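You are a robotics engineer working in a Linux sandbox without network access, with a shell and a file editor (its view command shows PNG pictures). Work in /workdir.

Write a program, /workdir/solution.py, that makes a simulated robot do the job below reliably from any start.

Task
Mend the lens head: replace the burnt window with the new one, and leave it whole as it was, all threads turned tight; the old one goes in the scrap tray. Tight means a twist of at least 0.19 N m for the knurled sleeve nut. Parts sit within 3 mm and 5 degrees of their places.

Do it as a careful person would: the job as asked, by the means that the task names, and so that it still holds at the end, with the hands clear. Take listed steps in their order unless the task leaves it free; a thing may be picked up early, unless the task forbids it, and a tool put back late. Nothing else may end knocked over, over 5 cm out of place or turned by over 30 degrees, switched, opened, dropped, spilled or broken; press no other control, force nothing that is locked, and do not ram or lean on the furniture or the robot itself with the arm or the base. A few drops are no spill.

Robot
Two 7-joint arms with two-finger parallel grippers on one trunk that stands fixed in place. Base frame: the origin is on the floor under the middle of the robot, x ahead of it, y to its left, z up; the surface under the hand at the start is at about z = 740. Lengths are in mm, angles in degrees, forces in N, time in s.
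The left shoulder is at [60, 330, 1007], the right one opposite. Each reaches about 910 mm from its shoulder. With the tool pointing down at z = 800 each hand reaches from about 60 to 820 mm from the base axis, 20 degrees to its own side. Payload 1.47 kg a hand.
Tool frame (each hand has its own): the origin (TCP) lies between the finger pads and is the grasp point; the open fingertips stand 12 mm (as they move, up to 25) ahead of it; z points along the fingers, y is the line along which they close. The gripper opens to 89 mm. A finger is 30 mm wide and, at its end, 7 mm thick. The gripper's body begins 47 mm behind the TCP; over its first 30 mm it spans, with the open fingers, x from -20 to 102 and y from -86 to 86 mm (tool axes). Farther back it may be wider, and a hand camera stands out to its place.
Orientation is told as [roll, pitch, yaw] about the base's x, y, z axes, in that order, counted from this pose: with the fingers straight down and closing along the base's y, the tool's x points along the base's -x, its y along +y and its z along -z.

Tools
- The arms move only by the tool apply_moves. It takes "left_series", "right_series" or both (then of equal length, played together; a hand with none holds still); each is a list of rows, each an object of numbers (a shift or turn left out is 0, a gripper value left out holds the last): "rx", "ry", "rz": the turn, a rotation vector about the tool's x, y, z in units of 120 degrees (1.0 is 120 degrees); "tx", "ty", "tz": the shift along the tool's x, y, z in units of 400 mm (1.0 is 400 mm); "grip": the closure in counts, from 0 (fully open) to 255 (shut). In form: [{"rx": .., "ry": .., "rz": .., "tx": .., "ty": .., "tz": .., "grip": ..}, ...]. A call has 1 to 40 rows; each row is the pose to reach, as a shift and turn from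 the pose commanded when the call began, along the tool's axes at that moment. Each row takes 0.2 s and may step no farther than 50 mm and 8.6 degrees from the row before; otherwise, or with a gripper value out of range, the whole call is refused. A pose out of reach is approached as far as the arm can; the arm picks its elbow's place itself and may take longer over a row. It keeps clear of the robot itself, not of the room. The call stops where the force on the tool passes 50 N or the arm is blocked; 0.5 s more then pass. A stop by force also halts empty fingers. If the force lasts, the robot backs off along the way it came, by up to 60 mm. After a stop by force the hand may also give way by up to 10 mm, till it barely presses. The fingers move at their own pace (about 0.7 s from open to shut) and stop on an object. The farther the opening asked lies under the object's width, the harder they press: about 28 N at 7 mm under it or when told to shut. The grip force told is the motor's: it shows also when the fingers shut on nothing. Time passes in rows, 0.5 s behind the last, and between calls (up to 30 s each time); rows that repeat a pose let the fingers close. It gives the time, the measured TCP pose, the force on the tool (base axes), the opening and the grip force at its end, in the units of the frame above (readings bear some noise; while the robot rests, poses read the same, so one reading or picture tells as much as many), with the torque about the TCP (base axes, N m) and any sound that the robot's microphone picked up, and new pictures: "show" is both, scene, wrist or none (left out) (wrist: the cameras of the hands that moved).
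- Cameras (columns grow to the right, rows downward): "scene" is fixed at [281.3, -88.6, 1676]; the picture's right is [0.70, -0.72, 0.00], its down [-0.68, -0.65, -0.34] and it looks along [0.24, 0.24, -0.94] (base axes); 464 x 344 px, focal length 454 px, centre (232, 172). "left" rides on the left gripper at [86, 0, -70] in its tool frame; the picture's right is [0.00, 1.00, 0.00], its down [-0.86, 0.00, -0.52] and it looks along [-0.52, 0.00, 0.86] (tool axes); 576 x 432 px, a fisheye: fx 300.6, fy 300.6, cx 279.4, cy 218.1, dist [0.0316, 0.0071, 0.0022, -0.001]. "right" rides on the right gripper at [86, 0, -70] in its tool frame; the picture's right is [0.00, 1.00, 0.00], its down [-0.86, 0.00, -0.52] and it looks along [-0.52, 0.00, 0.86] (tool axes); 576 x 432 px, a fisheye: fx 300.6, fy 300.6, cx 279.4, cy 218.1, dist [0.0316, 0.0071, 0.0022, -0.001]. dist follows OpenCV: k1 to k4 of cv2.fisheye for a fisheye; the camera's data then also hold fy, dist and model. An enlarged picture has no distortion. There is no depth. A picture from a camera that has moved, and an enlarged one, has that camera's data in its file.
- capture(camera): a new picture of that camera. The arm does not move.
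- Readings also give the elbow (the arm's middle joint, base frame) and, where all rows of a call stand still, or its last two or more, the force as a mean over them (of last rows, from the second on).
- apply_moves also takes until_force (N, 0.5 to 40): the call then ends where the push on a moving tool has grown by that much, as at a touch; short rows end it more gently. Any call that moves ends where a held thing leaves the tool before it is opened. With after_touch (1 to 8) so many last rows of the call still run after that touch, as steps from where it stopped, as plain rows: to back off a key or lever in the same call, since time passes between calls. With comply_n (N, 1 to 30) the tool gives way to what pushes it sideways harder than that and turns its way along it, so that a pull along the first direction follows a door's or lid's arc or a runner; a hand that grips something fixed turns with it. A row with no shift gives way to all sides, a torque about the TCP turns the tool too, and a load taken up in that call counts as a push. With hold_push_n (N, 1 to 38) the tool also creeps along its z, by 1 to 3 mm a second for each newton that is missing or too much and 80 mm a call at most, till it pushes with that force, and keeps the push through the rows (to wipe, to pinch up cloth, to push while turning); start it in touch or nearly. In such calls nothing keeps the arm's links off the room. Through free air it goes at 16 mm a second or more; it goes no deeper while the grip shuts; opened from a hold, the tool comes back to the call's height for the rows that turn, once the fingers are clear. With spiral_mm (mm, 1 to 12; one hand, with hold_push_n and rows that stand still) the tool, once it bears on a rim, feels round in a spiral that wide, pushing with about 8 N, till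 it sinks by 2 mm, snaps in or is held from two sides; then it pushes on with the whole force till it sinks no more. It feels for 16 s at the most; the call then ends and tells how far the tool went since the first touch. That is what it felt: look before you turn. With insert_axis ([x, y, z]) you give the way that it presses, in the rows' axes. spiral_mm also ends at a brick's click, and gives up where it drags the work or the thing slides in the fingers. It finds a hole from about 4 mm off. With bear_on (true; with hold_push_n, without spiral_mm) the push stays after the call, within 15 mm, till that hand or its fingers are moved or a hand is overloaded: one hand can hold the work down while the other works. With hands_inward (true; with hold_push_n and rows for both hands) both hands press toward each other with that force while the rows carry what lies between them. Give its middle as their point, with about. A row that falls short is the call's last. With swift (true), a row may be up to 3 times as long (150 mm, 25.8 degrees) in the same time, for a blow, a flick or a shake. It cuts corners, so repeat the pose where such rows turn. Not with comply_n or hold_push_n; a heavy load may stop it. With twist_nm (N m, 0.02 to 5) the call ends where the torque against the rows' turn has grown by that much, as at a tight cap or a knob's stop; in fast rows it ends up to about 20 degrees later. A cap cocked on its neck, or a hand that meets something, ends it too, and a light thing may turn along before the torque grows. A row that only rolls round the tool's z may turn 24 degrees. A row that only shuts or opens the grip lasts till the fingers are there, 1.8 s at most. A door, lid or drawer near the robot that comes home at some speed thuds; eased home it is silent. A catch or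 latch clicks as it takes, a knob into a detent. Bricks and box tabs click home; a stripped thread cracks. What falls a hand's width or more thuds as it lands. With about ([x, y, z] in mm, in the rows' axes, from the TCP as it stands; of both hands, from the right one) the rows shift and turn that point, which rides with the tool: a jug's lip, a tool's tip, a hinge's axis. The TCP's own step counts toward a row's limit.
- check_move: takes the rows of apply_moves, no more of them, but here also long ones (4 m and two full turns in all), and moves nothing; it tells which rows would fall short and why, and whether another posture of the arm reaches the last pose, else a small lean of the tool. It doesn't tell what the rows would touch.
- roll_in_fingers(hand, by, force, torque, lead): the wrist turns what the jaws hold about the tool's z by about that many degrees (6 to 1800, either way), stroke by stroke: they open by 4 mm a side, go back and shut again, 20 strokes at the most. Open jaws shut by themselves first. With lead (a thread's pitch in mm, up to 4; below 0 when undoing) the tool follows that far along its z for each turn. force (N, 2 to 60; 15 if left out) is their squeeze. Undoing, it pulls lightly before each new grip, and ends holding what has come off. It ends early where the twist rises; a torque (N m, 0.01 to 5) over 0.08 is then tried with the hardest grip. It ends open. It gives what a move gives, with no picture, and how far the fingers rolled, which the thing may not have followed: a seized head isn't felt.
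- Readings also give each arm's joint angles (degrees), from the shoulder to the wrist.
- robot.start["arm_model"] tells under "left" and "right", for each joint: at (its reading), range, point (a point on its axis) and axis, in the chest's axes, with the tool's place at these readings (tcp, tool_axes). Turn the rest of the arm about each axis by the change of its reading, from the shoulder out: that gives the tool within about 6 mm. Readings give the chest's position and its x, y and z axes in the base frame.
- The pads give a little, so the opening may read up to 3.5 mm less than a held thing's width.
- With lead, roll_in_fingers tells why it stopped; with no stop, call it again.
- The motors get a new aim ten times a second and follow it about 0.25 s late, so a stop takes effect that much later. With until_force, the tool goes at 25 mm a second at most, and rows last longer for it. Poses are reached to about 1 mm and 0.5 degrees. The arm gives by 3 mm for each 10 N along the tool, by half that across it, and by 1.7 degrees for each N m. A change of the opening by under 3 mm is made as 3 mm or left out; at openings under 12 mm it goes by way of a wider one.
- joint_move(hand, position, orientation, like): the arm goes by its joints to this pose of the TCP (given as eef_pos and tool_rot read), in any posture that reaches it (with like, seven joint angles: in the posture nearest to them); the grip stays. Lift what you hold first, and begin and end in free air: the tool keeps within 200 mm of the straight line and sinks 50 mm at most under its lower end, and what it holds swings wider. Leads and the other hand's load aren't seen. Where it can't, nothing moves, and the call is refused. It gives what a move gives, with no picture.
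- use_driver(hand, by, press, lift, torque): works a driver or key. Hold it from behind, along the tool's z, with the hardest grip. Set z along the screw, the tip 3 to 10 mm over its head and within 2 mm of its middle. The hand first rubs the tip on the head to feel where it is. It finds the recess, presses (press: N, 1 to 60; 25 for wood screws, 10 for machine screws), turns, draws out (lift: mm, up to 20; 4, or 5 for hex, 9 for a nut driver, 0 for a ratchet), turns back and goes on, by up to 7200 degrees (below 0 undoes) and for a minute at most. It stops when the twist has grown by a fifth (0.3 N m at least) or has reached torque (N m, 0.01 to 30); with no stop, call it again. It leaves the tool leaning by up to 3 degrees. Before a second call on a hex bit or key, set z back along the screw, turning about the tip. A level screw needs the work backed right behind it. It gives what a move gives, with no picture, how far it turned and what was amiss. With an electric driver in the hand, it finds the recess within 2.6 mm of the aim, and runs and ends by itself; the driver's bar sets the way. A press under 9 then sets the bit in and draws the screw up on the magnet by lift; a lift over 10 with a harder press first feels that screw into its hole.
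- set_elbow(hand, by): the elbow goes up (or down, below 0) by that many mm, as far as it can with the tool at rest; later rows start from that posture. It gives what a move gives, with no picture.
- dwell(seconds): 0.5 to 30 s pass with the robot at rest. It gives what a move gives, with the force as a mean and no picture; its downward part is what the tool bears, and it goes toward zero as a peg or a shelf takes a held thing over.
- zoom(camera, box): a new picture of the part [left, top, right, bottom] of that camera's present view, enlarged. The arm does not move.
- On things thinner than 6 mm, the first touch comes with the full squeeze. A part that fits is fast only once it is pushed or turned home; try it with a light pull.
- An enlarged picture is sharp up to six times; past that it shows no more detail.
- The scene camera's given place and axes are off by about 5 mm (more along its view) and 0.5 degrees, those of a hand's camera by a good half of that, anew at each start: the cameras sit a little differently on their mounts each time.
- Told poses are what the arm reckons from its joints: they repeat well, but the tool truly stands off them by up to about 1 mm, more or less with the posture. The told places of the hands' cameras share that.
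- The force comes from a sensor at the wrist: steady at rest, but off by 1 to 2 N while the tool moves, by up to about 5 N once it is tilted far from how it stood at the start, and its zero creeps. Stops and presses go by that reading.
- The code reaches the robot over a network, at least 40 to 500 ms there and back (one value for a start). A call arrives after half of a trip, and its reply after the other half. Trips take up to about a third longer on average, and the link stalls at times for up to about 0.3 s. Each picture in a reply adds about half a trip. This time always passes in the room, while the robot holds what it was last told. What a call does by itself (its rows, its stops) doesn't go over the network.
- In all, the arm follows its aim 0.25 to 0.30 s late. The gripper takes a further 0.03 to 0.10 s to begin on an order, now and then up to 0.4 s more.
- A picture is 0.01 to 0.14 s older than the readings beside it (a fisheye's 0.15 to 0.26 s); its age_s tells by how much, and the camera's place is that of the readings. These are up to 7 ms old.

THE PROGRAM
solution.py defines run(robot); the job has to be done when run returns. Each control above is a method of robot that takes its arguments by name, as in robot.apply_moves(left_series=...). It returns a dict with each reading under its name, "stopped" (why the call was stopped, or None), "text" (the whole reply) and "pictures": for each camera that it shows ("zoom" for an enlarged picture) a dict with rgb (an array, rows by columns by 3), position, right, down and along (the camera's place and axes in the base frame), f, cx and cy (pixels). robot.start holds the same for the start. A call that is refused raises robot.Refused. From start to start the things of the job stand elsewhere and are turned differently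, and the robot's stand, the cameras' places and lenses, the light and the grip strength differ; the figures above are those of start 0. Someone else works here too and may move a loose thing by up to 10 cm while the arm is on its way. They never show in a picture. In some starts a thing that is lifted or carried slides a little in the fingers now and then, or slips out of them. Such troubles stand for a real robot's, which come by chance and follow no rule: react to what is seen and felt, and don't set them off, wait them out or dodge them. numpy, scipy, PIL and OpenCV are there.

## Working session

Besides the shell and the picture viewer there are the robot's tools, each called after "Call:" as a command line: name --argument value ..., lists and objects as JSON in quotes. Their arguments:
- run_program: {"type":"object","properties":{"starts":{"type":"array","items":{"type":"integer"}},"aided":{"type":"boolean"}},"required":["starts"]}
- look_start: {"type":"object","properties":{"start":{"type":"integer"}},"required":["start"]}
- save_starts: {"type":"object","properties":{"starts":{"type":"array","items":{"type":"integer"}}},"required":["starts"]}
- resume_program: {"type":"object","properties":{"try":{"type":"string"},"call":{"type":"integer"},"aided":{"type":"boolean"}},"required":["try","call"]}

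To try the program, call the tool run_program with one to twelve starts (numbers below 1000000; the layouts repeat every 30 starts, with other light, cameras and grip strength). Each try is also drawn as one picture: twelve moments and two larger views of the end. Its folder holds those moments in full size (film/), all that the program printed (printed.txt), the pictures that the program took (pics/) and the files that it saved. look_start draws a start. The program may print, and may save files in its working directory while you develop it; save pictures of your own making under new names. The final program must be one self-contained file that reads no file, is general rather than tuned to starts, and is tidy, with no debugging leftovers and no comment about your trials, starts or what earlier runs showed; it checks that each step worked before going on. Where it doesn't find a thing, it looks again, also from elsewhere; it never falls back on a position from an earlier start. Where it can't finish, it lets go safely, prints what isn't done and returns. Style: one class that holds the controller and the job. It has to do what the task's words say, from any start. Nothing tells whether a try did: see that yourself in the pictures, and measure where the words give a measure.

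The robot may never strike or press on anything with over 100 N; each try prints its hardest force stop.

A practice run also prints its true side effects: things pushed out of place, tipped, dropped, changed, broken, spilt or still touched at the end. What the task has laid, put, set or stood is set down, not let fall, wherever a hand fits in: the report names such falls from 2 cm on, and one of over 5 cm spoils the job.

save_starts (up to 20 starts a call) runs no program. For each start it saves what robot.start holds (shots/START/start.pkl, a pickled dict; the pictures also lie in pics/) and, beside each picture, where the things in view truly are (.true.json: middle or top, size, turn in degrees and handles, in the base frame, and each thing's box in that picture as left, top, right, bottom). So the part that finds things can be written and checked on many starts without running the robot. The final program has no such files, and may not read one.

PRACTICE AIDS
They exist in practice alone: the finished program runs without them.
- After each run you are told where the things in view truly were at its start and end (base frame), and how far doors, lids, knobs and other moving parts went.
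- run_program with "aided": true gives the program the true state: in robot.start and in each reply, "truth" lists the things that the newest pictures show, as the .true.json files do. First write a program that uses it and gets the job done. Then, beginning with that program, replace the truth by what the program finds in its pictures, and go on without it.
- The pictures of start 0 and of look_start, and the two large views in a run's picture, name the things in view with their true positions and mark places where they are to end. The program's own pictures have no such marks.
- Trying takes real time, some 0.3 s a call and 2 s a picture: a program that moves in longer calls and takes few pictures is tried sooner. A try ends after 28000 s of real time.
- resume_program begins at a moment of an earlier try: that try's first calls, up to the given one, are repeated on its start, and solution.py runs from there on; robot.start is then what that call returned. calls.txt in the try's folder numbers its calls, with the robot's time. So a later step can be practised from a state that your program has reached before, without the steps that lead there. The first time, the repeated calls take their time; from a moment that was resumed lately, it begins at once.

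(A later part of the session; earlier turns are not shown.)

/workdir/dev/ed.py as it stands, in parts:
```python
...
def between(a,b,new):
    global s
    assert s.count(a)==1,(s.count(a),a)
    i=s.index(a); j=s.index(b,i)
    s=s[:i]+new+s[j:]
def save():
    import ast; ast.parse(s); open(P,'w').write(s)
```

```bash
cd /workdir/runs; sed -n '272,302p' 014_start0/log.txt | cut -c1-230; echo; sed -n '262,315p' 014_start1/log.txt | cut -c1-200 | grep -v '#'; echo; sed -n '224,234p;330,354p' 014_start2/log.txt | cut -c1-230
```

```text
    < map_tray (view38) = True cpu 0.2
    tray namespace(floor=array([526.5, 274.5, 755.5]), yaw=np.float64(90.0)) [527.0, 275.0, 766.0]
    > spot (right, view38, new, <new [387.7  17.9 774.7] tilt 91.9 hd -1 m 0.67 err [-2.8  1.7  1.4] truetilt 90>)
      < likely_places (view38, new) = ([393.   15.  751.5], [489.   81.  751.5], [477.  -24.  751.5], [561.  -27.  751.5], [ 678.  -186.   751.5] ..) cpu 0.3
      > identify (view39, new, [397.2  17.7 774.4], 751.5, (<body+neck+burnt+ring+nozzle [518.   27.3 751.5] tilt 0.0 hd 0 m 0.00>, <nut [515.9  31.3 814.6] tilt 0.5 hd -131 m 0.89 err [-1.2  1.2 -0.4] truetilt 0>))
        recognise view39 <new [387.7  17.8 774.4] tilt 92.2 hd -1 m 0.64 err [-2.8  1.7  1.1] truetilt 90> colour True least 0.58
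      < identify  = <new [387.7  17.8 774.4] tilt 92.2 hd -1 m 0.64 err [-2.8  1.7  1.1] truetilt 90> cpu 0.8
stack ('body', 'neck', 'burnt', 'ring', 'nozzle') askew ('nut',) head [518.   27.3 751.5] loose (<nut [515.9  31.3 814.6] tilt 0.5 hd -131 m 0.89 err [-1.2  1.2 -0.4] truetilt 0>, <new [387.7  17.8 774.4] tilt 92.2 hd -1 m 0.64 er
> put_by (<nut [515.9  31.3 814.6] tilt 0.5 hd -131 m 0.89 err [-1.2  1.2 -0.4] truetilt 0>)
    < reaches (right, [515.8  31.2 852.7], R(yaw -60 pitch 0.0)) = True cpu 0.0
  < plan_grasp (right, <nut [515.9  31.3 814.6] tilt 0.5 hd -131 m 0.89 err [-1.2  1.2 -0.4] truetilt 0>) = grasp(yaw -60 pitch 0->0 end False open 70 cost 4) cpu 0.1
  > pick (right, <nut [515.9  31.3 814.6] tilt 0.5 hd -131 m 0.89 err [-1.2  1.2 -0.4] truetilt 0>)
    > line_up (right, <nut [515.9  31.3 814.6] tilt 0.5 hd -131 m 0.89 err [-1.2  1.2 -0.4] truetilt 0>)
        < reaches (right, [515.8  31.2 852.7], R(yaw -60 pitch 0.0)) = True cpu 0.0
      < plan_grasp (right, <nut [515.9  31.3 814.6] tilt 0.5 hd -131 m 0.89 err [-1.2  1.2 -0.4] truetilt 0>) = grasp(yaw -60 pitch 0->0 end False open 70 cost 4) cpu 0.1
      #145 197.2 r 3  [507.7, 27.5, 1021.6] [-0.2, -0.3, -59.9] F [-0.5, -0.1, 0.1] Tz 0.01 gap 69.9 J7 -88.9 el 1261  
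      #146 198.8 r 4  [515.2, 31.0, 929.7] [0.0, 0.1, -59.9] F [-0.6, -0.3, 0.4] Tz 0.0 gap 69.9 J7 -91.6 el 1249  
      #147 199.9 r 2  [516.4, 31.3, 913.9] [0.0, 0.1, -59.9] F [-0.4, 0.0, -0.1] Tz 0.0 gap 69.9 J7 -91.9 el 1246  
      recognise view40 <nut [515.8  31.3 814.8] tilt 0.3 hd -67 m 0.76 err [-1.2  1.2 -0.2] truetilt 0> colour True least 0.42
      recognise view41 <nut [515.9  31.2 814.7] tilt 0.3 hd -71 m 0.76 err [-1.   1.1 -0.3] truetilt 0> colour True least 0.42
    < line_up  = (grasp(yaw -60 pitch 0->0 end False open 70 cost 4), <nut [515.9  31.2 814.7] tilt 0.3 hd -71 m 0.76 err [-1.   1.1 -0.3] truetilt 0>) cpu 0.4
    > close_in (right, <nut [515.9  31.2 814.7] tilt 0.3 hd -71 m 0.76 err [-1.   1.1 -0.3] truetilt 0>, grasp(yaw -60 pitch 0->0 end False open 70 cost 4))
      #150 204.4 r 14  [515.9, 31.1, 853.0] [0.0, 0.1, -59.9] F [-0.4, -0.2, 0.1] Tz 0.0 gap 69.9 J7 -93.3 el 1233  
      #151 206.3 r 1 g255 [515.7, 31.0, 853.3] [-0.1, 0.1, -59.9] F [-0.5, -0.3, 0.2] Tz 0.01 gap 53.9 J7 -93.3 el 1233  
    > draw_off (right, <nut [515.9  31.2 814.7] tilt 0.3 hd -71 m 0.76 err [-1.   1.1 -0.3] truetilt 0>)
      #152 207.7 r 4  [515.7, 31.0, 853.3] [-0.1, 0.1, -59.9] F [-0.9, -0.2, 0.2] Tz -0.01 gap 53.9 J7 -93.2 el 1233 ['stopped in row 4 (right hand): the force on the tool changed by as much as was asked; the '] 
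      #153 208.8 r 2  [515.7, 31.0, 853.3] [-0.1, 0.1, -59.9] F [-0.3, 0.0, 0.2] Tz 0.0 gap 53.9 J7 -93.2 el 1233  
    < draw_off  = False cpu 0.0
PRINT Taking stock again: the sleeve nut is stuck
> empty_hand ()
  #154 210.0 r 1 g57 [515.7, 31.0, 853.3] [-0.1, 0.1, -59.9] F [-0.5, -0.2, 0.2] Tz 0.0 gap 69.3 J7 -93.2 el 1234  

      > let_go (right)
    recognise view34 <nut [354.1  30.  752.5] tilt 0.2 hd -160 m 0.82 err [ 1.  -3.1  0.5] truetilt 0> colour True least 0.42
DROP nut board 20 100
> pick (right, <nut [354.1  30.  752.5] tilt 0.2 hd -160 m 0.82 err [ 1.  -3.1  0.5] truetilt 0>)
  > line_up (right, <nut [354.1  30.  752.5] tilt 0.2 hd -160 m 0.82 err [ 1.  -3.1  0.5] truetilt 0>)
      < reaches (right, [354.   29.9 790.6], R(yaw -45 pitch 0.0)) = False cpu 0.0
      < reaches (right, [354.   29.9 790.6], R(yaw -35 pitch 0.0)) = False cpu 0.0
      < reaches (right, [354.   29.9 790.6], R(yaw -25 pitch 0.0)) = False cpu 0.0
      < reaches (right, [354.   29.9 790.6], R(yaw -15 pitch 0.0)) = False cpu 0.0
      < reaches (right, [354.   29.9 790.6], R(yaw -55 pitch 0.0)) = False cpu 0.0
      < reaches (right, [354.   29.9 790.6], R(yaw 45 pitch 0.0)) = False cpu 0.0
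      < reaches (right, [354.   29.9 790.6], R(yaw -85 pitch 0.0)) = False cpu 0.0
      < reaches (right, [354.   29.9 790.6], R(yaw -95 pitch 0.0)) = False cpu 0.0
      < reaches (right, [354.   29.9 790.6], R(yaw -65 pitch 0.0)) = False cpu 0.0
      < reaches (right, [354.   29.9 790.6], R(yaw -75 pitch 0.0)) = False cpu 0.0
      < reaches (right, [354.   29.9 790.6], R(yaw -5 pitch 0.0)) = False cpu 0.0
      < reaches (right, [354.   29.9 790.6], R(yaw 55 pitch 0.0)) = False cpu 0.0
      < reaches (right, [354.   29.9 790.6], R(yaw -45 pitch 0.0)) = False cpu 0.0
      < reaches (right, [354.   29.9 790.6], R(yaw -35 pitch 0.0)) = False cpu 0.0
      < reaches (right, [354.   29.9 790.6], R(yaw 35 pitch 0.0)) = False cpu 0.0
      < reaches (right, [354.   29.9 790.6], R(yaw -25 pitch 0.0)) = False cpu 0.0
      < reaches (right, [354.   29.9 790.6], R(yaw -15 pitch 0.0)) = False cpu 0.0
      < reaches (right, [354.   29.9 790.6], R(yaw 85 pitch 0.0)) = False cpu 0.0
      < reaches (right, [354.   29.9 790.6], R(yaw 95 pitch 0.0)) = False cpu 0.0
      < reaches (right, [354.   29.9 790.6], R(yaw 65 pitch 0.0)) = False cpu 0.0
      < reaches (right, [354.   29.9 790.6], R(yaw 75 pitch 0.0)) = False cpu 0.0
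      < reaches (right, [354.   29.9 790.6], R(yaw -55 pitch 0.0)) = False cpu 0.0
      < reaches (right, [354.   29.9 790.6], R(yaw 45 pitch 0.0)) = False cpu 0.0
      < reaches (right, [354.   29.9 790.6], R(yaw 5 pitch 0.0)) = False cpu 0.0
      < reaches (right, [354.   29.9 790.6], R(yaw -105 pitch 0.0)) = False cpu 0.0
      < reaches (right, [354.   29.9 790.6], R(yaw 25 pitch 0.0)) = False cpu 0.0
      < reaches (right, [354.   29.9 790.6], R(yaw -85 pitch 0.0)) = False cpu 0.0
      < reaches (right, [354.   29.9 790.6], R(yaw -95 pitch 0.0)) = False cpu 0.0
      < reaches (right, [354.   29.9 790.6], R(yaw -65 pitch 0.0)) = False cpu 0.0
      < reaches (right, [354.   29.9 790.6], R(yaw -75 pitch 0.0)) = False cpu 0.0
      < reaches (right, [354.   29.9 790.6], R(yaw -5 pitch 0.0)) = False cpu 0.0
      < reaches (right, [354.   29.9 790.6], R(yaw 55 pitch 0.0)) = False cpu 0.0
      < reaches (right, [354.   29.9 790.6], R(yaw 35 pitch 0.0)) = False cpu 0.0
      < reaches (right, [354.   29.9 790.6], R(yaw 105 pitch 0.0)) = False cpu 0.0
      < reaches (right, [354.   29.9 790.6], R(yaw 15 pitch 0.0)) = False cpu 0.0
      < reaches (right, [354.   29.9 790.6], R(yaw 85 pitch 0.0)) = False cpu 0.0
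      < reaches (right, [354.   29.9 790.6], R(yaw 95 pitch 0.0)) = False cpu 0.0
      < reaches (right, [354.   29.9 790.6], R(yaw 65 pitch 0.0)) = False cpu 0.0
      < reaches (right, [354.   29.9 790.6], R(yaw 75 pitch 0.0)) = False cpu 0.0
      < reaches (right, [354.   29.9 790.6], R(yaw 5 pitch 0.0)) = False cpu 0.0
    < plan_grasp (right, <nut [354.1  30.  752.5] tilt 0.2 hd -160 m 0.82 err [ 1.  -3.1  0.5] truetilt 0>) = None cpu 0.2
PRINT Taking stock again: the right hand finds no way to take the sleeve nut
> empty_hand ()

PRINT Taking stock again: dropped on purpose
> empty_hand ()
  #129 188.2 r 7  [363.1, -171.8, 952.0] [0.7, 60.1, -122.6] F [0.5, 0.1, -0.3] Tz 0.07 gap 81.6 J7 -110.5 el 1233  nozzle [ 301 -196  755] t117
  #130 189.2 r 1 g54 [363.1, -171.7, 952.0] [0.7, 60.1, -122.6] F [0.5, 0.1, -0.3] Tz 0.07 gap 69.6 J7 -110.6 el 1233  
> take_stock ()
  > inspect (right)
    #131 191.7 r 9  [362.9, -171.4, 952.7] [0.0, -0.2, -123.2] F [0.0, 0.0, -0.5] Tz -0.01 gap 69.6 J7 -40.6 el 1289  
    #132 195.1 r 12  [363.5, -172.1, 952.4] [-0.3, -0.1, -37.0] F [0.1, -0.1, -0.5] Tz 0.0 gap 69.6 J7 175.6 el 914 ['right hand out of reach, approached as far as the arm can: row 12 (row 12: joint 2, 7 at i'] 
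    #133 196.0 r 5  [365.2, -170.8, 953.2] [-0.3, 0.1, -36.8] F [0.2, 0.0, -0.3] Tz -0.01 gap 69.6 J7 175.7 el 916 ['right hand out of reach, approached as far as the arm can: row 1 (row 1: joint 2, 7 at its'] 
PRINT Taking stock again: the right hand does not reach its pose
> empty_hand ()
      > let_go (right)
        #179 258.0 r 1 g95 [333.8, 36.2, 779.5] [0.4, 65.1, 165.6] F [0.2, -0.1, -0.3] Tz -0.04 gap 55.5 J7 141.1 el 1184  ring [356  33 773] t90
        #180 259.6 r 5  [333.2, 36.3, 834.4] [0.4, 65.1, 165.6] F [0.0, 0.1, -0.5] Tz -0.07 gap 55.5 J7 136.6 el 1222  ring [357  38 772] t90
    recognise view40 <ring [348.   39.9 771.7] tilt 89.9 hd -15 m 0.92 err [-0.3 -0.4 -0.3] truetilt 90> colour True least 0.42
> put_by (<nozzle [ 293.2 -180.8  762.2] tilt 116.8 hd -67 m 0.76 err [-1.5  0.5 -0.9] truetilt 117>)
  < plan_grasp (right, <nozzle [ 293.2 -180.8  762.2] tilt 116.8 hd -67 m 0.76 err [-1.5  0.5 -0.9] truetilt 117>) = None cpu 0.0
  > pick (left, <nozzle [ 293.2 -180.8  762.2] tilt 116.8 hd -67 m 0.76 err [-1.5  0.5 -0.9] truetilt 117>)
    > calibrate (left)
      > retire (right)
        #182 261.3 r 3  [333.3, 36.1, 887.7] [0.4, 65.1, 165.6] F [0.2, 0.1, -0.5] Tz -0.07 gap 55.5 J7 132.3 el 1254  
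        #183 263.9 r 10  [333.7, 37.0, 889.4] [0.0, 0.0, 164.9] F [0.4, 0.0, -0.3] Tz 0.0 gap 55.5 J7 60.6 el 1294  
        #184 266.0 r 7  [333.4, 36.6, 889.1] [0.2, 0.2, -49.9] F [0.1, -0.1, -0.2] Tz 0.0 gap 55.5 J7 -81.5 el 1296  
        #185 269.0 r 12  [327.7, -379.4, 1063.0] [0.0, 0.0, -50.1] F [0.2, -0.1, -0.1] Tz -0.01 gap 55.5 J7 -94.0 el 1163  
      #186 270.3 l 3  [330.4, 380.9, 1061.0] [0.1, 0.2, 100.3] F [-0.1, 0.3, 0.1] Tz 0.01 gap 88.8 J7 -79.6 el 1259  
      #187 273.5 l 13  [463.2, -70.0, 936.7] [0.4, -0.1, 99.6] F [0.1, 0.5, -0.1] Tz 0.0 gap 88.8 J7 -31.6 el 1262  
      recognise view41 <body+neck+burnt [465.6 -66.6 748. ] tilt 0.4 hd -154 m 0.87 err [-1.6  3.3 -4. ] truetilt 0> colour True least 0.42
      #189 275.6 l 5  [463.7, -69.8, 936.6] [-0.1, -0.1, -155.0] F [0.1, 0.0, -0.2] Tz 0.0 gap 88.8 J7 70.4 el 1264  
      recognise view42 <body+neck+burnt [463.8 -73.9 747.8] tilt 0.3 hd -146 m 0.87 err [-3.3 -3.9 -4.2] truetilt 0> colour True least 0.42
      #191 277.8 l 5  [462.8, -70.2, 937.0] [-0.1, 0.1, -50.1] F [-0.2, 0.3, 0.0] Tz 0.01 gap 88.8 J7 171.9 el 1263  
      recognise view43 <body+neck+burnt [471.3 -71.3 747.2] tilt 0.7 hd -154 m 0.89 err [ 4.  -1.4 -4.8] truetilt 0> colour True least 0.42
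    mount {'left': array([ 4. , -1.8, -4.5]), 'right': array([-3.2, -1.5,  4.1])} head [467.4 -70.1 752.1] true [467.0, -70.0, 791.0]
    > line_up (left, <nozzle [ 293.2 -180.8  762.2] tilt 116.8 hd -67 m 0.76 err [-1.5  0.5 -0.9] truetilt 117>)
      < plan_grasp (left, <nozzle [ 293.2 -180.8  762.2] tilt 116.8 hd -67 m 0.76 err [-1.5  0.5 -0.9] truetilt 117>) = None cpu 0.0
PRINT Taking stock again: the left hand finds no way to take the copper nozzle
> empty_hand ()
```

```bash
cd /workdir/runs; grep -v -E 'reaches|likely|map_tray|^ *tray|identify|spot' 014_start9/log.txt | sed -n '112,150p' | cut -c1-220; echo ...; grep -n -B7 -E 'PRINT.*(not in the fingers|not where)' 014_start9/log.txt | grep -v reaches | cut -c1-220 | tail -34
```

```text
    #66 99.1 r 13  [443.2, -29.4, 951.9] [0.0, 0.1, -74.9] F [-0.4, -0.2, -0.1] Tz -0.01 gap 69.9 J7 -116.9 el 990  
    #67 100.7 r 4  [566.6, -20.2, 947.4] [-0.1, 0.1, -74.9] F [-0.4, -0.4, 0.1] Tz -0.01 gap 69.9 J7 -110.6 el 1029  
    recognise view16 <body [566.9 -20.7 751.8] tilt 0.0 hd -111 m 0.93 err [-0.1 -0.7 -0.2] truetilt 0> colour True least 0.58
      recognise view16 <nut [566.9 -20.5 814.9] tilt 0.3 hd -130 m 0.88 err [-0.2 -0.7 -0.1] truetilt 0> colour True least 0.58
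    < uppermost (view16) = <nut [566.9 -20.5 814.9] tilt 0.3 hd -130 m 0.88 err [-0.2 -0.7 -0.1] truetilt 0> cpu 0.4
  stack ('body', 'neck', 'burnt', 'ring', 'nozzle', 'nut') askew None head [566.8 -20.7 752. ] loose () plate 90
  > survey ((new))
    #69 104.9 r 13  [567.1, -20.9, 947.4] [-0.1, 0.0, -0.5] F [-0.3, -0.7, -0.1] Tz -0.02 gap 69.9 J7 174.7 el 1042  
    #70 106.4 r 3  [555.6, -19.3, 1020.5] [0.0, 0.1, 0.7] F [-0.2, -0.2, -0.1] Tz -0.01 gap 69.9 J7 175.4 el 1088  
        recognise view18 <new [427.9 -47.6 772.9] tilt 176.1 hd -139 m 0.98 err [-1.6  0.   2.4] truetilt 180> colour True least 0.58
stack ('body', 'neck', 'burnt', 'ring', 'nozzle', 'nut') askew None head [566.8 -20.7 752. ] loose (<new [427.9 -47.6 772.9] tilt 176.1 hd -139 m 0.98 err [-1.6  0.   2.4] truetilt 180>) plate 90
> put_by (<new [427.9 -47.6 772.9] tilt 176.1 hd -139 m 0.98 err [-1.6  0.   2.4] truetilt 180>)
  < plan_grasp (right, <new [427.9 -47.6 772.9] tilt 176.1 hd -139 m 0.98 err [-1.6  0.   2.4] truetilt 180>) = grasp(yaw -75 pitch -25->65 end False open 57 cost 4) cpu 0.2
  > pick (right, <new [427.9 -47.6 772.9] tilt 176.1 hd -139 m 0.98 err [-1.6  0.   2.4] truetilt 180>)
    > line_up (right, <new [427.9 -47.6 772.9] tilt 176.1 hd -139 m 0.98 err [-1.6  0.   2.4] truetilt 180>)
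      < plan_grasp (right, <new [427.9 -47.6 772.9] tilt 176.1 hd -139 m 0.98 err [-1.6  0.   2.4] truetilt 180>) = grasp(yaw -75 pitch -25->65 end False open 57 cost 4) cpu 0.3
      #75 112.9 r 13  [556.3, -20.4, 1021.7] [-0.1, 0.1, -75.2] F [-0.1, -0.1, -0.2] Tz -0.01 gap 69.9 J7 -108.3 el 1105  
      #76 114.7 r 5  [426.5, -41.4, 930.1] [0.1, -25.2, -75.1] F [0.2, -0.1, 0.7] Tz -0.05 gap 69.9 J7 -111.9 el 980  
      #77 116.2 r 4  [426.3, -41.5, 815.4] [0.0, -25.1, -75.1] F [0.2, -0.1, 0.7] Tz -0.06 gap 69.9 J7 -104.9 el 966  
      #78 117.4 r 1 g91 [426.3, -41.5, 815.4] [-0.3, -24.7, -75.0] F [0.1, -0.2, 0.4] Tz -0.05 gap 57.2 J7 -105.1 el 968  
      recognise view19 <new [428.4 -49.1 770.7] tilt 179.6 hd 55 m 0.90 err [-0.6 -1.1  0.2] truetilt 180> colour True least 0.42
      < plan_grasp (right, <new [428.4 -49.1 770.7] tilt 179.6 hd 55 m 0.90 err [-0.6 -1.1  0.2] truetilt 180>) = grasp(yaw -75 pitch -25->65 end False open 57 cost 4) cpu 0.2
      #81 119.4 r 2  [426.2, -43.2, 812.3] [0.1, -25.1, -75.1] F [0.3, 0.3, 0.7] Tz -0.06 gap 57.2 J7 -104.6 el 971  
      recognise view20 <new [428.2 -49.1 770.5] tilt 179.6 hd 55 m 0.90 err [-0.8 -1.1 -0. ] truetilt 180> colour True least 0.42
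      recognise view21 <new [428.2 -49.1 770.5] tilt 179.7 hd 49 m 0.90 err [-0.8 -1.1  0. ] truetilt 180> colour True least 0.42
    < line_up  = (grasp(yaw -75 pitch -25->65 end False open 57 cost 4), <new [428.2 -49.1 770.5] tilt 179.7 hd 49 m 0.90 err [-0.8 -1.1  0. ] truetilt 180>) cpu 1.0
    > close_in (right, <new [428.2 -49.1 770.5] tilt 179.7 hd 49 m 0.90 err [-0.8 -1.1  0. ] truetilt 180>, grasp(yaw -75 pitch -25->65 end False open 57 cost 4))
      #84 122.4 r 7  [427.0, -41.9, 782.1] [0.1, -25.1, -75.1] F [0.3, -0.2, 0.6] Tz -0.06 gap 57.2 J7 -102.5 el 975  
      #85 123.6 r 2  [426.3, -43.0, 783.3] [0.1, -25.1, -75.1] F [0.3, -0.6, 0.1] Tz -0.05 gap 57.2 J7 -102.7 el 975  
      #86 125.5 r 1 g255 [426.4, -42.9, 783.6] [0.1, -25.1, -75.1] F [0.2, -0.6, 0.1] Tz -0.05 gap 40.8 J7 -102.7 el 975  
    > draw_off (right, <new [428.2 -49.1 770.5] tilt 179.7 hd 49 m 0.90 err [ 0.2 -1.1 -1. ] truetilt 179>)
      #87 127.0 r 4  [426.2, -42.7, 790.8] [0.1, -25.1, -75.1] F [0.0, -0.2, 0.1] Tz -0.05 gap 40.8 J7 -102.9 el 978  new [428 -48 769] t179
    < draw_off  = True cpu 0.0
  < pick  = grasp(yaw -75 pitch -25->65 end False open 57 cost 4) cpu 1.0
  > park (right, 65)
    < free_place (right, 65) = ([453. -51. 752.], R(yaw 165 pitch 65.0)) cpu 0.1
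    #89 129.7 r 8  [425.5, -43.8, 932.6] [0.2, -25.0, -75.1] F [0.2, -0.2, -0.2] Tz -0.07 gap 40.8 J7 -106.9 el 1040  new [427 -49 911] t179
    #90 131.4 r 5  [426.5, -42.3, 932.4] [-0.1, 0.0, -75.0] F [-0.5, 0.0, -0.1] Tz -0.02 gap 40.8 J7 -113.8 el 1097  new [425 -38 910] t155
    #91 133.5 r 6  [426.3, -41.9, 932.3] [0.1, 0.1, 165.3] F [0.1, -0.2, -0.2] Tz -0.01 gap 40.8 J7 3.2 el 1046  new [431 -43 910] t155
...
330-      #168 249.9 l 6  [330.1, 379.4, 1061.3] [0.1, -0.1, -176.7] F [-0.1, 0.1, 0.3] Tz 0.01 gap 69.9 J7 -9.0 el 1264  
331-      #169 252.8 l 10  [674.3, 436.0, 929.6] [0.0, -0.1, -177.1] F [0.0, 0.3, 0.4] Tz 0.0 gap 69.9 J7 -5.9 el 1226  
332-      #170 254.3 l 4  [673.7, 438.2, 838.3] [0.1, -0.2, -177.0] F [-0.2, -0.2, 0.1] Tz 0.0 gap 69.9 J7 -5.9 el 1207  
333-      #171 255.5 l 1 g91 [673.8, 438.2, 838.5] [0.1, -0.2, -177.0] F [-0.1, -0.2, 0.1] Tz 0.0 gap 56.8 J7 -5.9 el 1207  
334-      recognise view59 <new [652.5 428.7 766.5] tilt 62.8 hd -0 m 0.08 err [213.9 479.7   9.9] truetilt 180> colour False least 0.42
335-      recognise view60 <new [638.9 462.9 777.1] tilt 54.7 hd -10 m 0.10 err [199.6 512.6  21.5] truetilt 180> colour False least 0.58
336:PRINT Taking stock again: the new window is not where it was
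--
678-      < plan_grasp (left, <new [739.6 417.4 783.7] tilt 103.6 hd 146 m 0.59 err [285.  473.6  20.5] truetilt 180>) = grasp(yaw -34 pitch -25->65 end False open 57 cost 34) cpu 0.0
679-      #342 475.0 l 13  [596.8, 149.1, 1024.1] [0.0, -0.1, -34.1] F [-0.1, -0.2, 0.5] Tz 0.0 gap 69.9 J7 166.7 el 1270  
680-      #343 478.4 l 9  [721.3, 429.4, 927.7] [0.0, -25.2, -34.4] F [-0.1, 0.8, 0.4] Tz -0.04 gap 69.9 J7 120.1 el 1237  
681-      #344 480.6 l 3  [722.0, 430.2, 848.9] [0.0, -25.2, -34.4] F [-0.2, 0.6, 0.5] Tz -0.01 gap 69.9 J7 115.6 el 1215  
682-      #345 481.7 l 1 g91 [721.2, 429.5, 848.6] [0.0, -25.2, -34.4] F [-0.2, 1.0, 0.3] Tz -0.04 gap 56.8 J7 115.6 el 1215  
683-      recognise view163 <new [754.4 408.9 784.8] tilt 104.1 hd 146 m 0.01 err [299.8 465.1  21.4] truetilt 180> colour False least 0.42
684-      recognise view164 <new [770.9 437.4 775.6] tilt 90.1 hd 133 m 0.13 err [317.3 495.3  14.6] truetilt 180> colour False least 0.58
685:PRINT Taking stock again: the new window is not where it was
--
872-    #440 608.3 r 5  [443.5, -44.1, 931.2] [0.1, -0.1, -60.2] F [0.4, -0.5, -1.1] Tz 0.0 gap 40.8 J7 -89.9 el 1293  new [442 -42 909] t155
873-    #441 609.9 r 4  [443.5, -44.2, 930.8] [0.0, 0.1, -149.6] F [0.1, -0.2, -1.4] Tz 0.0 gap 40.8 J7 -11.4 el 1278  new [446 -43 909] t155
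874-    #442 614.4 r 10  [434.4, -61.8, 931.1] [0.3, 64.8, -150.0] F [0.3, 0.0, -1.9] Tz -0.02 gap 40.8 J7 -8.9 el 1293  new [453 -52 924] t90
875-    #443 616.6 r 7  [434.5, -61.3, 814.0] [-0.2, 65.2, -150.4] F [0.3, -0.3, -1.8] Tz -0.01 gap 40.8 J7 -19.4 el 1178  new [453 -51 807] t90
876-    > check_load (right)
877-      recognise view204 <new [444.2 -55.8 807.6] tilt 89.4 hd 29 m 0.74 err [-0.5 -0.2  0.7] truetilt 90> colour False least 0.42
878-      recognise view205 <new [444.2 -55.8 807.4] tilt 89.3 hd 29 m 0.78 err [-0.5 -0.2  0.5] truetilt 90> colour False least 0.58
879:PRINT Taking stock again: the new window is not in the fingers as it was
--
992-    #506 703.4 r 5  [443.9, -7.7, 931.4] [0.0, 0.0, -60.2] F [0.2, -0.4, -1.0] Tz -0.02 gap 40.8 J7 -79.7 el 1290  new [442  -5 909] t155
993-    #507 705.3 r 6  [443.6, -7.5, 930.9] [-0.2, -0.1, -180.0] F [0.0, -0.7, -1.0] Tz -0.01 gap 40.8 J7 39.2 el 1289  new [447  -8 908] t155
994-    #508 708.0 r 10  [430.9, -50.8, 931.2] [0.8, 64.8, -179.6] F [1.1, -0.5, -1.2] Tz -0.03 gap 40.8 J7 136.9 el 1303  new [452 -51 925] t90
995-    #509 710.2 r 7  [431.3, -50.2, 814.3] [-0.1, 64.9, -179.9] F [0.9, -0.5, -1.2] Tz -0.02 gap 40.8 J7 159.5 el 1279  new [453 -50 807] t90
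996-    > check_load (right)
997-      recognise view233 <new [443.1 -51.1 807.8] tilt 89.6 hd 0 m 0.71 err [-0.4 -0.   0.8] truetilt 90> colour False least 0.42
998-      recognise view234 <new [443.2 -51.1 807.9] tilt 89.6 hd 0 m 0.80 err [-0.3 -0.  -0.1] truetilt 90> colour False least 0.58
999:PRINT Taking stock again: the new window is not in the fingers as it was
```

```bash
cd /workdir/runs; grep -E 'recognise.*m 0\.(5[5-9]|[6-9]).* err \[ *-?[0-9]{2,}.*colour True|recognise.*m 0\.(5[5-9]|[6-9]).* err \[ *[-0-9.]+ +-?[0-9]{2,}.*colour True' 014_start*/log.txt | sed 's/ \+/ /g' | cut -c1-170 | head -40
```

```text
014_start2/log.txt: recognise view44 <nut [462.7 -70.9 801.8] tilt 11.9 hd 130 m 0.57 err [103.4 1.2 49.8] truetilt 0> colour True least 0.58
014_start2/log.txt: recognise view74 <nut [474. -72. 783.2] tilt 17.1 hd 148 m 0.71 err [111.6 -0. 31.2] truetilt 0> colour True least 0.58
014_start2/log.txt: recognise view92 <nut [468.7 -77.9 787.5] tilt 18.6 hd 126 m 0.66 err [107.9 -3.3 35.5] truetilt 0> colour True least 0.58
014_start3/log.txt: recognise view18 <nut [370.4 64.1 890.7] tilt 91.8 hd 0 m 0.56 err [-32.1 30.1 14.9] truetilt 26> colour True least 0.58
014_start3/log.txt: recognise view19 <burnt [435.8 35.1 836.3] tilt 100.2 hd 85 m 0.58 err [20.7 13.4 11.3] truetilt 0> colour True least 0.58
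014_start3/log.txt: recognise view22 <nut [369.5 62.1 881.4] tilt 91.5 hd 0 m 0.58 err [-33. 28.1 5.7] truetilt 26> colour True least 0.58
014_start3/log.txt: recognise view27 <nut [382.7 83.7 873.2] tilt 98.6 hd 0 m 0.59 err [-20.1 49.7 -5.6] truetilt 26> colour True least 0.42
014_start3/log.txt: recognise view29 <burnt [434.6 35.6 838. ] tilt 100.2 hd 85 m 0.58 err [19.5 13.9 13. ] truetilt 0> colour True least 0.58
014_start3/log.txt: recognise view32 <nut [470.7 46.5 764. ] tilt 81.3 hd -86 m 0.63 err [ 44.6 -12.6 -107.1] truetilt 26> colour True least 0.58
014_start3/log.txt: recognise view54 <nut [539. 75.1 760.9] tilt 88.0 hd -79 m 0.71 err [ 115.6 16. -113.3] truetilt 26> colour True least 0.58
014_start3/log.txt: recognise view62 <nut [370. 64.9 891.6] tilt 91.6 hd 0 m 0.55 err [-32.5 30.9 15.9] truetilt 26> colour True least 0.58
014_start4/log.txt: recognise view15 <new [382.6 3.3 806.7] tilt 166.5 hd 166 m 0.60 err [21.4 61.8 36.5] truetilt 180> colour True least 0.58
014_start5/log.txt: recognise view21 <nut [413. 29.5 796.7] tilt 12.8 hd 133 m 0.55 err [107.2 3.6 44.7] truetilt 0> colour True least 0.58
014_start5/log.txt: recognise view34 <ring [ 497.4 -120.8 762.3] tilt 90.9 hd -32 m 0.55 err [-3. 13.5 5.2] truetilt 144> colour True least 0.58
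014_start5/log.txt: recognise view35 <ring [ 497.1 -120.5 762.4] tilt 91.4 hd -31 m 0.55 err [-3.2 13.8 5.2] truetilt 144> colour True least 0.58
014_start5/log.txt: recognise view80 <ring [ 498.1 -122.2 760.2] tilt 91.2 hd -32 m 0.55 err [-2.3 11.9 3. ] truetilt 144> colour True least 0.58
014_start5/log.txt: recognise view81 <ring [ 870.9 -148. 802.6] tilt 170.6 hd -99 m 0.65 err [362.7 -10.4 36.7] truetilt 144> colour True least 0.58
014_start5/log.txt: recognise view82 <ring [ 497.1 -120.4 762.2] tilt 91.7 hd -31 m 0.55 err [-3.2 14. 5. ] truetilt 144> colour True least 0.58
014_start5/log.txt: recognise view83 <ring [ 896.4 -164.9 782.2] tilt 161.2 hd 175 m 0.64 err [385.5 -25.6 16.7] truetilt 144> colour True least 0.58
014_start5/log.txt: recognise view106 <ring [ 865.4 -144. 806.2] tilt 171.7 hd -105 m 0.67 err [357.1 -6.3 40.3] truetilt 144> colour True least 0.58
014_start5/log.txt: recognise view107 <ring [ 496.2 -118.3 765.1] tilt 90.5 hd -31 m 0.55 err [-4.1 16. 8. ] truetilt 144> colour True least 0.58
014_start5/log.txt: recognise view108 <ring [ 905. -170.5 777.7] tilt 161.2 hd 178 m 0.64 err [394.1 -31.4 12.2] truetilt 144> colour True least 0.58
014_start5/log.txt: recognise view115 <nut [422.2 26.6 787.2] tilt 17.9 hd 149 m 0.56 err [113.5 0.6 35.2] truetilt 0> colour True least 0.58
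014_start5/log.txt: recognise view130 <ring [ 497.8 -121.6 761.4] tilt 91.2 hd -32 m 0.55 err [-2.6 12.6 4.2] truetilt 144> colour True least 0.58
014_start5/log.txt: recognise view131 <ring [ 854.2 -137.3 813. ] tilt 170.2 hd -110 m 0.68 err [345.7 0.3 47.1] truetilt 144> colour True least 0.58
014_start5/log.txt: recognise view132 <ring [ 851.2 -134.4 813. ] tilt 170.1 hd -74 m 0.66 err [343.6 3.1 47.1] truetilt 144> colour True least 0.58
014_start5/log.txt: recognise view138 <ring [ 541.4 -144.3 783.2] tilt 86.7 hd -106 m 0.92 err [ 30.9 -13.9 26.7] truetilt 144> colour True least 0.58
014_start5/log.txt: recognise view149 <ring+nozzle [298.5 -69.7 739. ] tilt 0.1 hd 8 m 0.86 err [-210.5 69.3 -8. ] truetilt 137> colour True least 0.58
014_start5/log.txt: recognise view154 <ring+nozzle [298.3 -69.4 739.2] tilt 0.1 hd 6 m 0.85 err [-210.6 69.6 -7.8] truetilt 137> colour True least 0.58
014_start7/log.txt: recognise view27 <nozzle [407.7 -15.7 756.5] tilt 160.5 hd 113 m 0.75 err [-2.7 11.9 -7.5] truetilt 0> colour True least 0.58
014_start7/log.txt: recognise view28 <nozzle [408.1 -18.4 761.2] tilt 151.9 hd 100 m 0.77 err [-1.4 11.9 -2.8] truetilt 0> colour True least 0.58
014_start7/log.txt: recognise view40 <nozzle [414.5 -12. 755.6] tilt 146.3 hd 72 m 0.57 err [ 9.5 19.6 -8.4] truetilt 0> colour True least 0.58
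014_start7/log.txt: recognise view51 <nozzle [407.6 -16.3 757.1] tilt 157.0 hd 109 m 0.75 err [-2.6 12.4 -6.9] truetilt 0> colour True least 0.58
014_start7/log.txt: recognise view52 <nozzle [407.9 -18.4 761.2] tilt 152.3 hd 100 m 0.77 err [-1.6 11.8 -2.8] truetilt 0> colour True least 0.58
014_start7/log.txt: recognise view54 <nozzle [407.6 -16.5 758.5] tilt 148.9 hd 96 m 0.69 err [-1.4 14.7 -5.5] truetilt 0> colour True least 0.58
014_start7/log.txt: recognise view65 <nozzle [414.4 -12.3 756.1] tilt 145.8 hd 74 m 0.58 err [ 9.3 19.4 -7.9] truetilt 0> colour True least 0.58
014_start7/log.txt: recognise view76 <nozzle [407.4 -15.8 756.7] tilt 160.2 hd 111 m 0.74 err [-2.8 11.9 -7.3] truetilt 0> colour True least 0.58
014_start7/log.txt: recognise view77 <nozzle [407.8 -18.3 760.7] tilt 152.3 hd 101 m 0.77 err [-1.8 12. -3.3] truetilt 0> colour True least 0.58
014_start7/log.txt: recognise view79 <nozzle [407.6 -17. 758.6] tilt 145.0 hd 99 m 0.68 err [-2.1 15.2 -5.4] truetilt 0> colour True least 0.58
014_start7/log.txt: recognise view88 <nozzle [414.1 -12.2 756.5] tilt 145.8 hd 72 m 0.56 err [ 9.3 19.4 -7.5] truetilt 0> colour True least 0.58
```

```bash
cd /workdir/dev; cp mender.py mender_v2.py; cat ed.py; python - <<'EOF'
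from ed import *
between("WINDOW = [", "# From a part's foot up to the foot", '''SOCKET = [(11.9, 6.7), (15.3, 6.7), (15.3, 0.8), (16.1, 0), (20.5, 0)]
WINDOW = [(0, 13.5), (11.9, 13.5), *SOCKET, (20.4, 12.8), (15, 13), (15, 17.6), (13.6, 19), (11.9, 19), (11.9, 16), (0, 16)]
OUTLINE = {
    'body': [(0, 15.2), (29.9, 15.2), (29.9, 55.5), (28, 57.5), (0, 57.5)],
    'neck': [(0, 0), (20.5, 0), (20.5, 15.5), (15, 15.5), (15, 20.1), (13.6, 21.5), (11.7, 21.5), (0, 21.5)],
    'burnt': WINDOW,
    'new': WINDOW,
    'ring': [*SOCKET, (20.5, 12), (15, 12), (15, 16.6), (13.6, 18), (11.9, 18)],
    'nozzle': [*SOCKET, (20.5, 9.4), (19.5, 10.5), (15, 10.5), (7, 36), (3.8, 36)],
    'nut': [(16, 46), (21.7, 46), (21.7, 0), (26.9, 0), (26.9, 49.4), (25.4, 51), (16, 51)],
}
''')
save()
EOF
sed -n 15,32p mender.py; python t8.py 014_start1 18,25,27,30 53; cp ../pics/show.png ../pics/show2.png; python t8.py 014_start2 36,37,47 38
```

```text
P='/workdir/dev/mender.py'
s=open(P).read()
def rep(a,b,n=1):
    global s
    assert s.count(a)==n,(s.count(a),a)
    s=s.replace(a,b)
def between(a,b,new):
    global s
    assert s.count(a)==1,(s.count(a),a)
    i=s.index(a); j=s.index(b,i)
    s=s[:i]+new+s[j:]
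def save():
    import ast; ast.parse(s); open(P,'w').write(s)
SHOULDER = {hand: np.array([60.0, 330.0 * side, 1007.0]) for hand, side in SIDE.items()}
EASY_YAW = {'left': 55, 'right': -30}

# Half cross-sections of the parts, as (radius, height over the part's foot).
SOCKET = [(11.9, 6.7), (15.3, 6.7), (15.3, 0.8), (16.1, 0), (20.5, 0)]
WINDOW = [(0, 13.5), (11.9, 13.5), *SOCKET, (20.4, 12.8), (15, 13), (15, 17.6), (13.6, 19), (11.9, 19), (11.9, 16), (0, 16)]
OUTLINE = {
    'body': [(0, 15.2), (29.9, 15.2), (29.9, 55.5), (28, 57.5), (0, 57.5)],
    'neck': [(0, 0), (20.5, 0), (20.5, 15.5), (15, 15.5), (15, 20.1), (13.6, 21.5), (11.7, 21.5), (0, 21.5)],
    'burnt': WINDOW,
    'new': WINDOW,
    'ring': [*SOCKET, (20.5, 12), (15, 12), (15, 16.6), (13.6, 18), (11.9, 18)],
    'nozzle': [*SOCKET, (20.5, 9.4), (19.5, 10.5), (15, 10.5), (7, 36), (3.8, 36)],
    'nut': [(16, 46), (21.7, 46), (21.7, 0), (26.9, 0), (26.9, 49.4), (25.4, 51), (16, 51)],
}
# From a part's foot up to the foot of the next one on the head; the tight nut reaches down over the others.
RISE = {'body': 57.5, 'neck': 15.5, 'burnt': 13, 'new': 13, 'ring': 12, 'nozzle': -35, 'nut': 51}
# From a part's foot up to the middle of the wall that the fingers take.
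18 namespace(parts=('nut',), foot=array([410.9,  -5. , 780.6]), axis=array([-1. ,  0.2, -0.1]), match=0.7188135408527836)
25 namespace(parts=('nut',), foot=array([392. ,  27.9, 778. ]), axis=array([-0.2, -1. ,  0. ]), match=0.859251467441164)
27 namespace(parts=('nut',), foot=array([372.9,  48.3, 813.7]), axis=array([-0.7, -0.7, -0. ]), match=0.6826685901035939)
30 namespace(parts=('nut',), foot=array([348.3,  71. , 778.7]), axis=array([-0.7, -0.7,  0. ]), match=0.8516896862008458)
36 namespace(parts=('ring', 'nozzle'), foot=array([ 288.9, -171. ,  767.2]), axis=array([ 0.4, -0.8, -0.4]), match=0.3853610319064275)
37 namespace(parts=('ring',), foot=array([ 381.1, -241.9,  769.9]), axis=array([ 0.,  0., -1.]), match=0.9104903095590197)
47 namespace(parts=('ring', 'nozzle'), foot=array([ 288.4, -171.6,  766.8]), axis=array([ 0.4, -0.8, -0.4]), match=0.33152438585915844)
```

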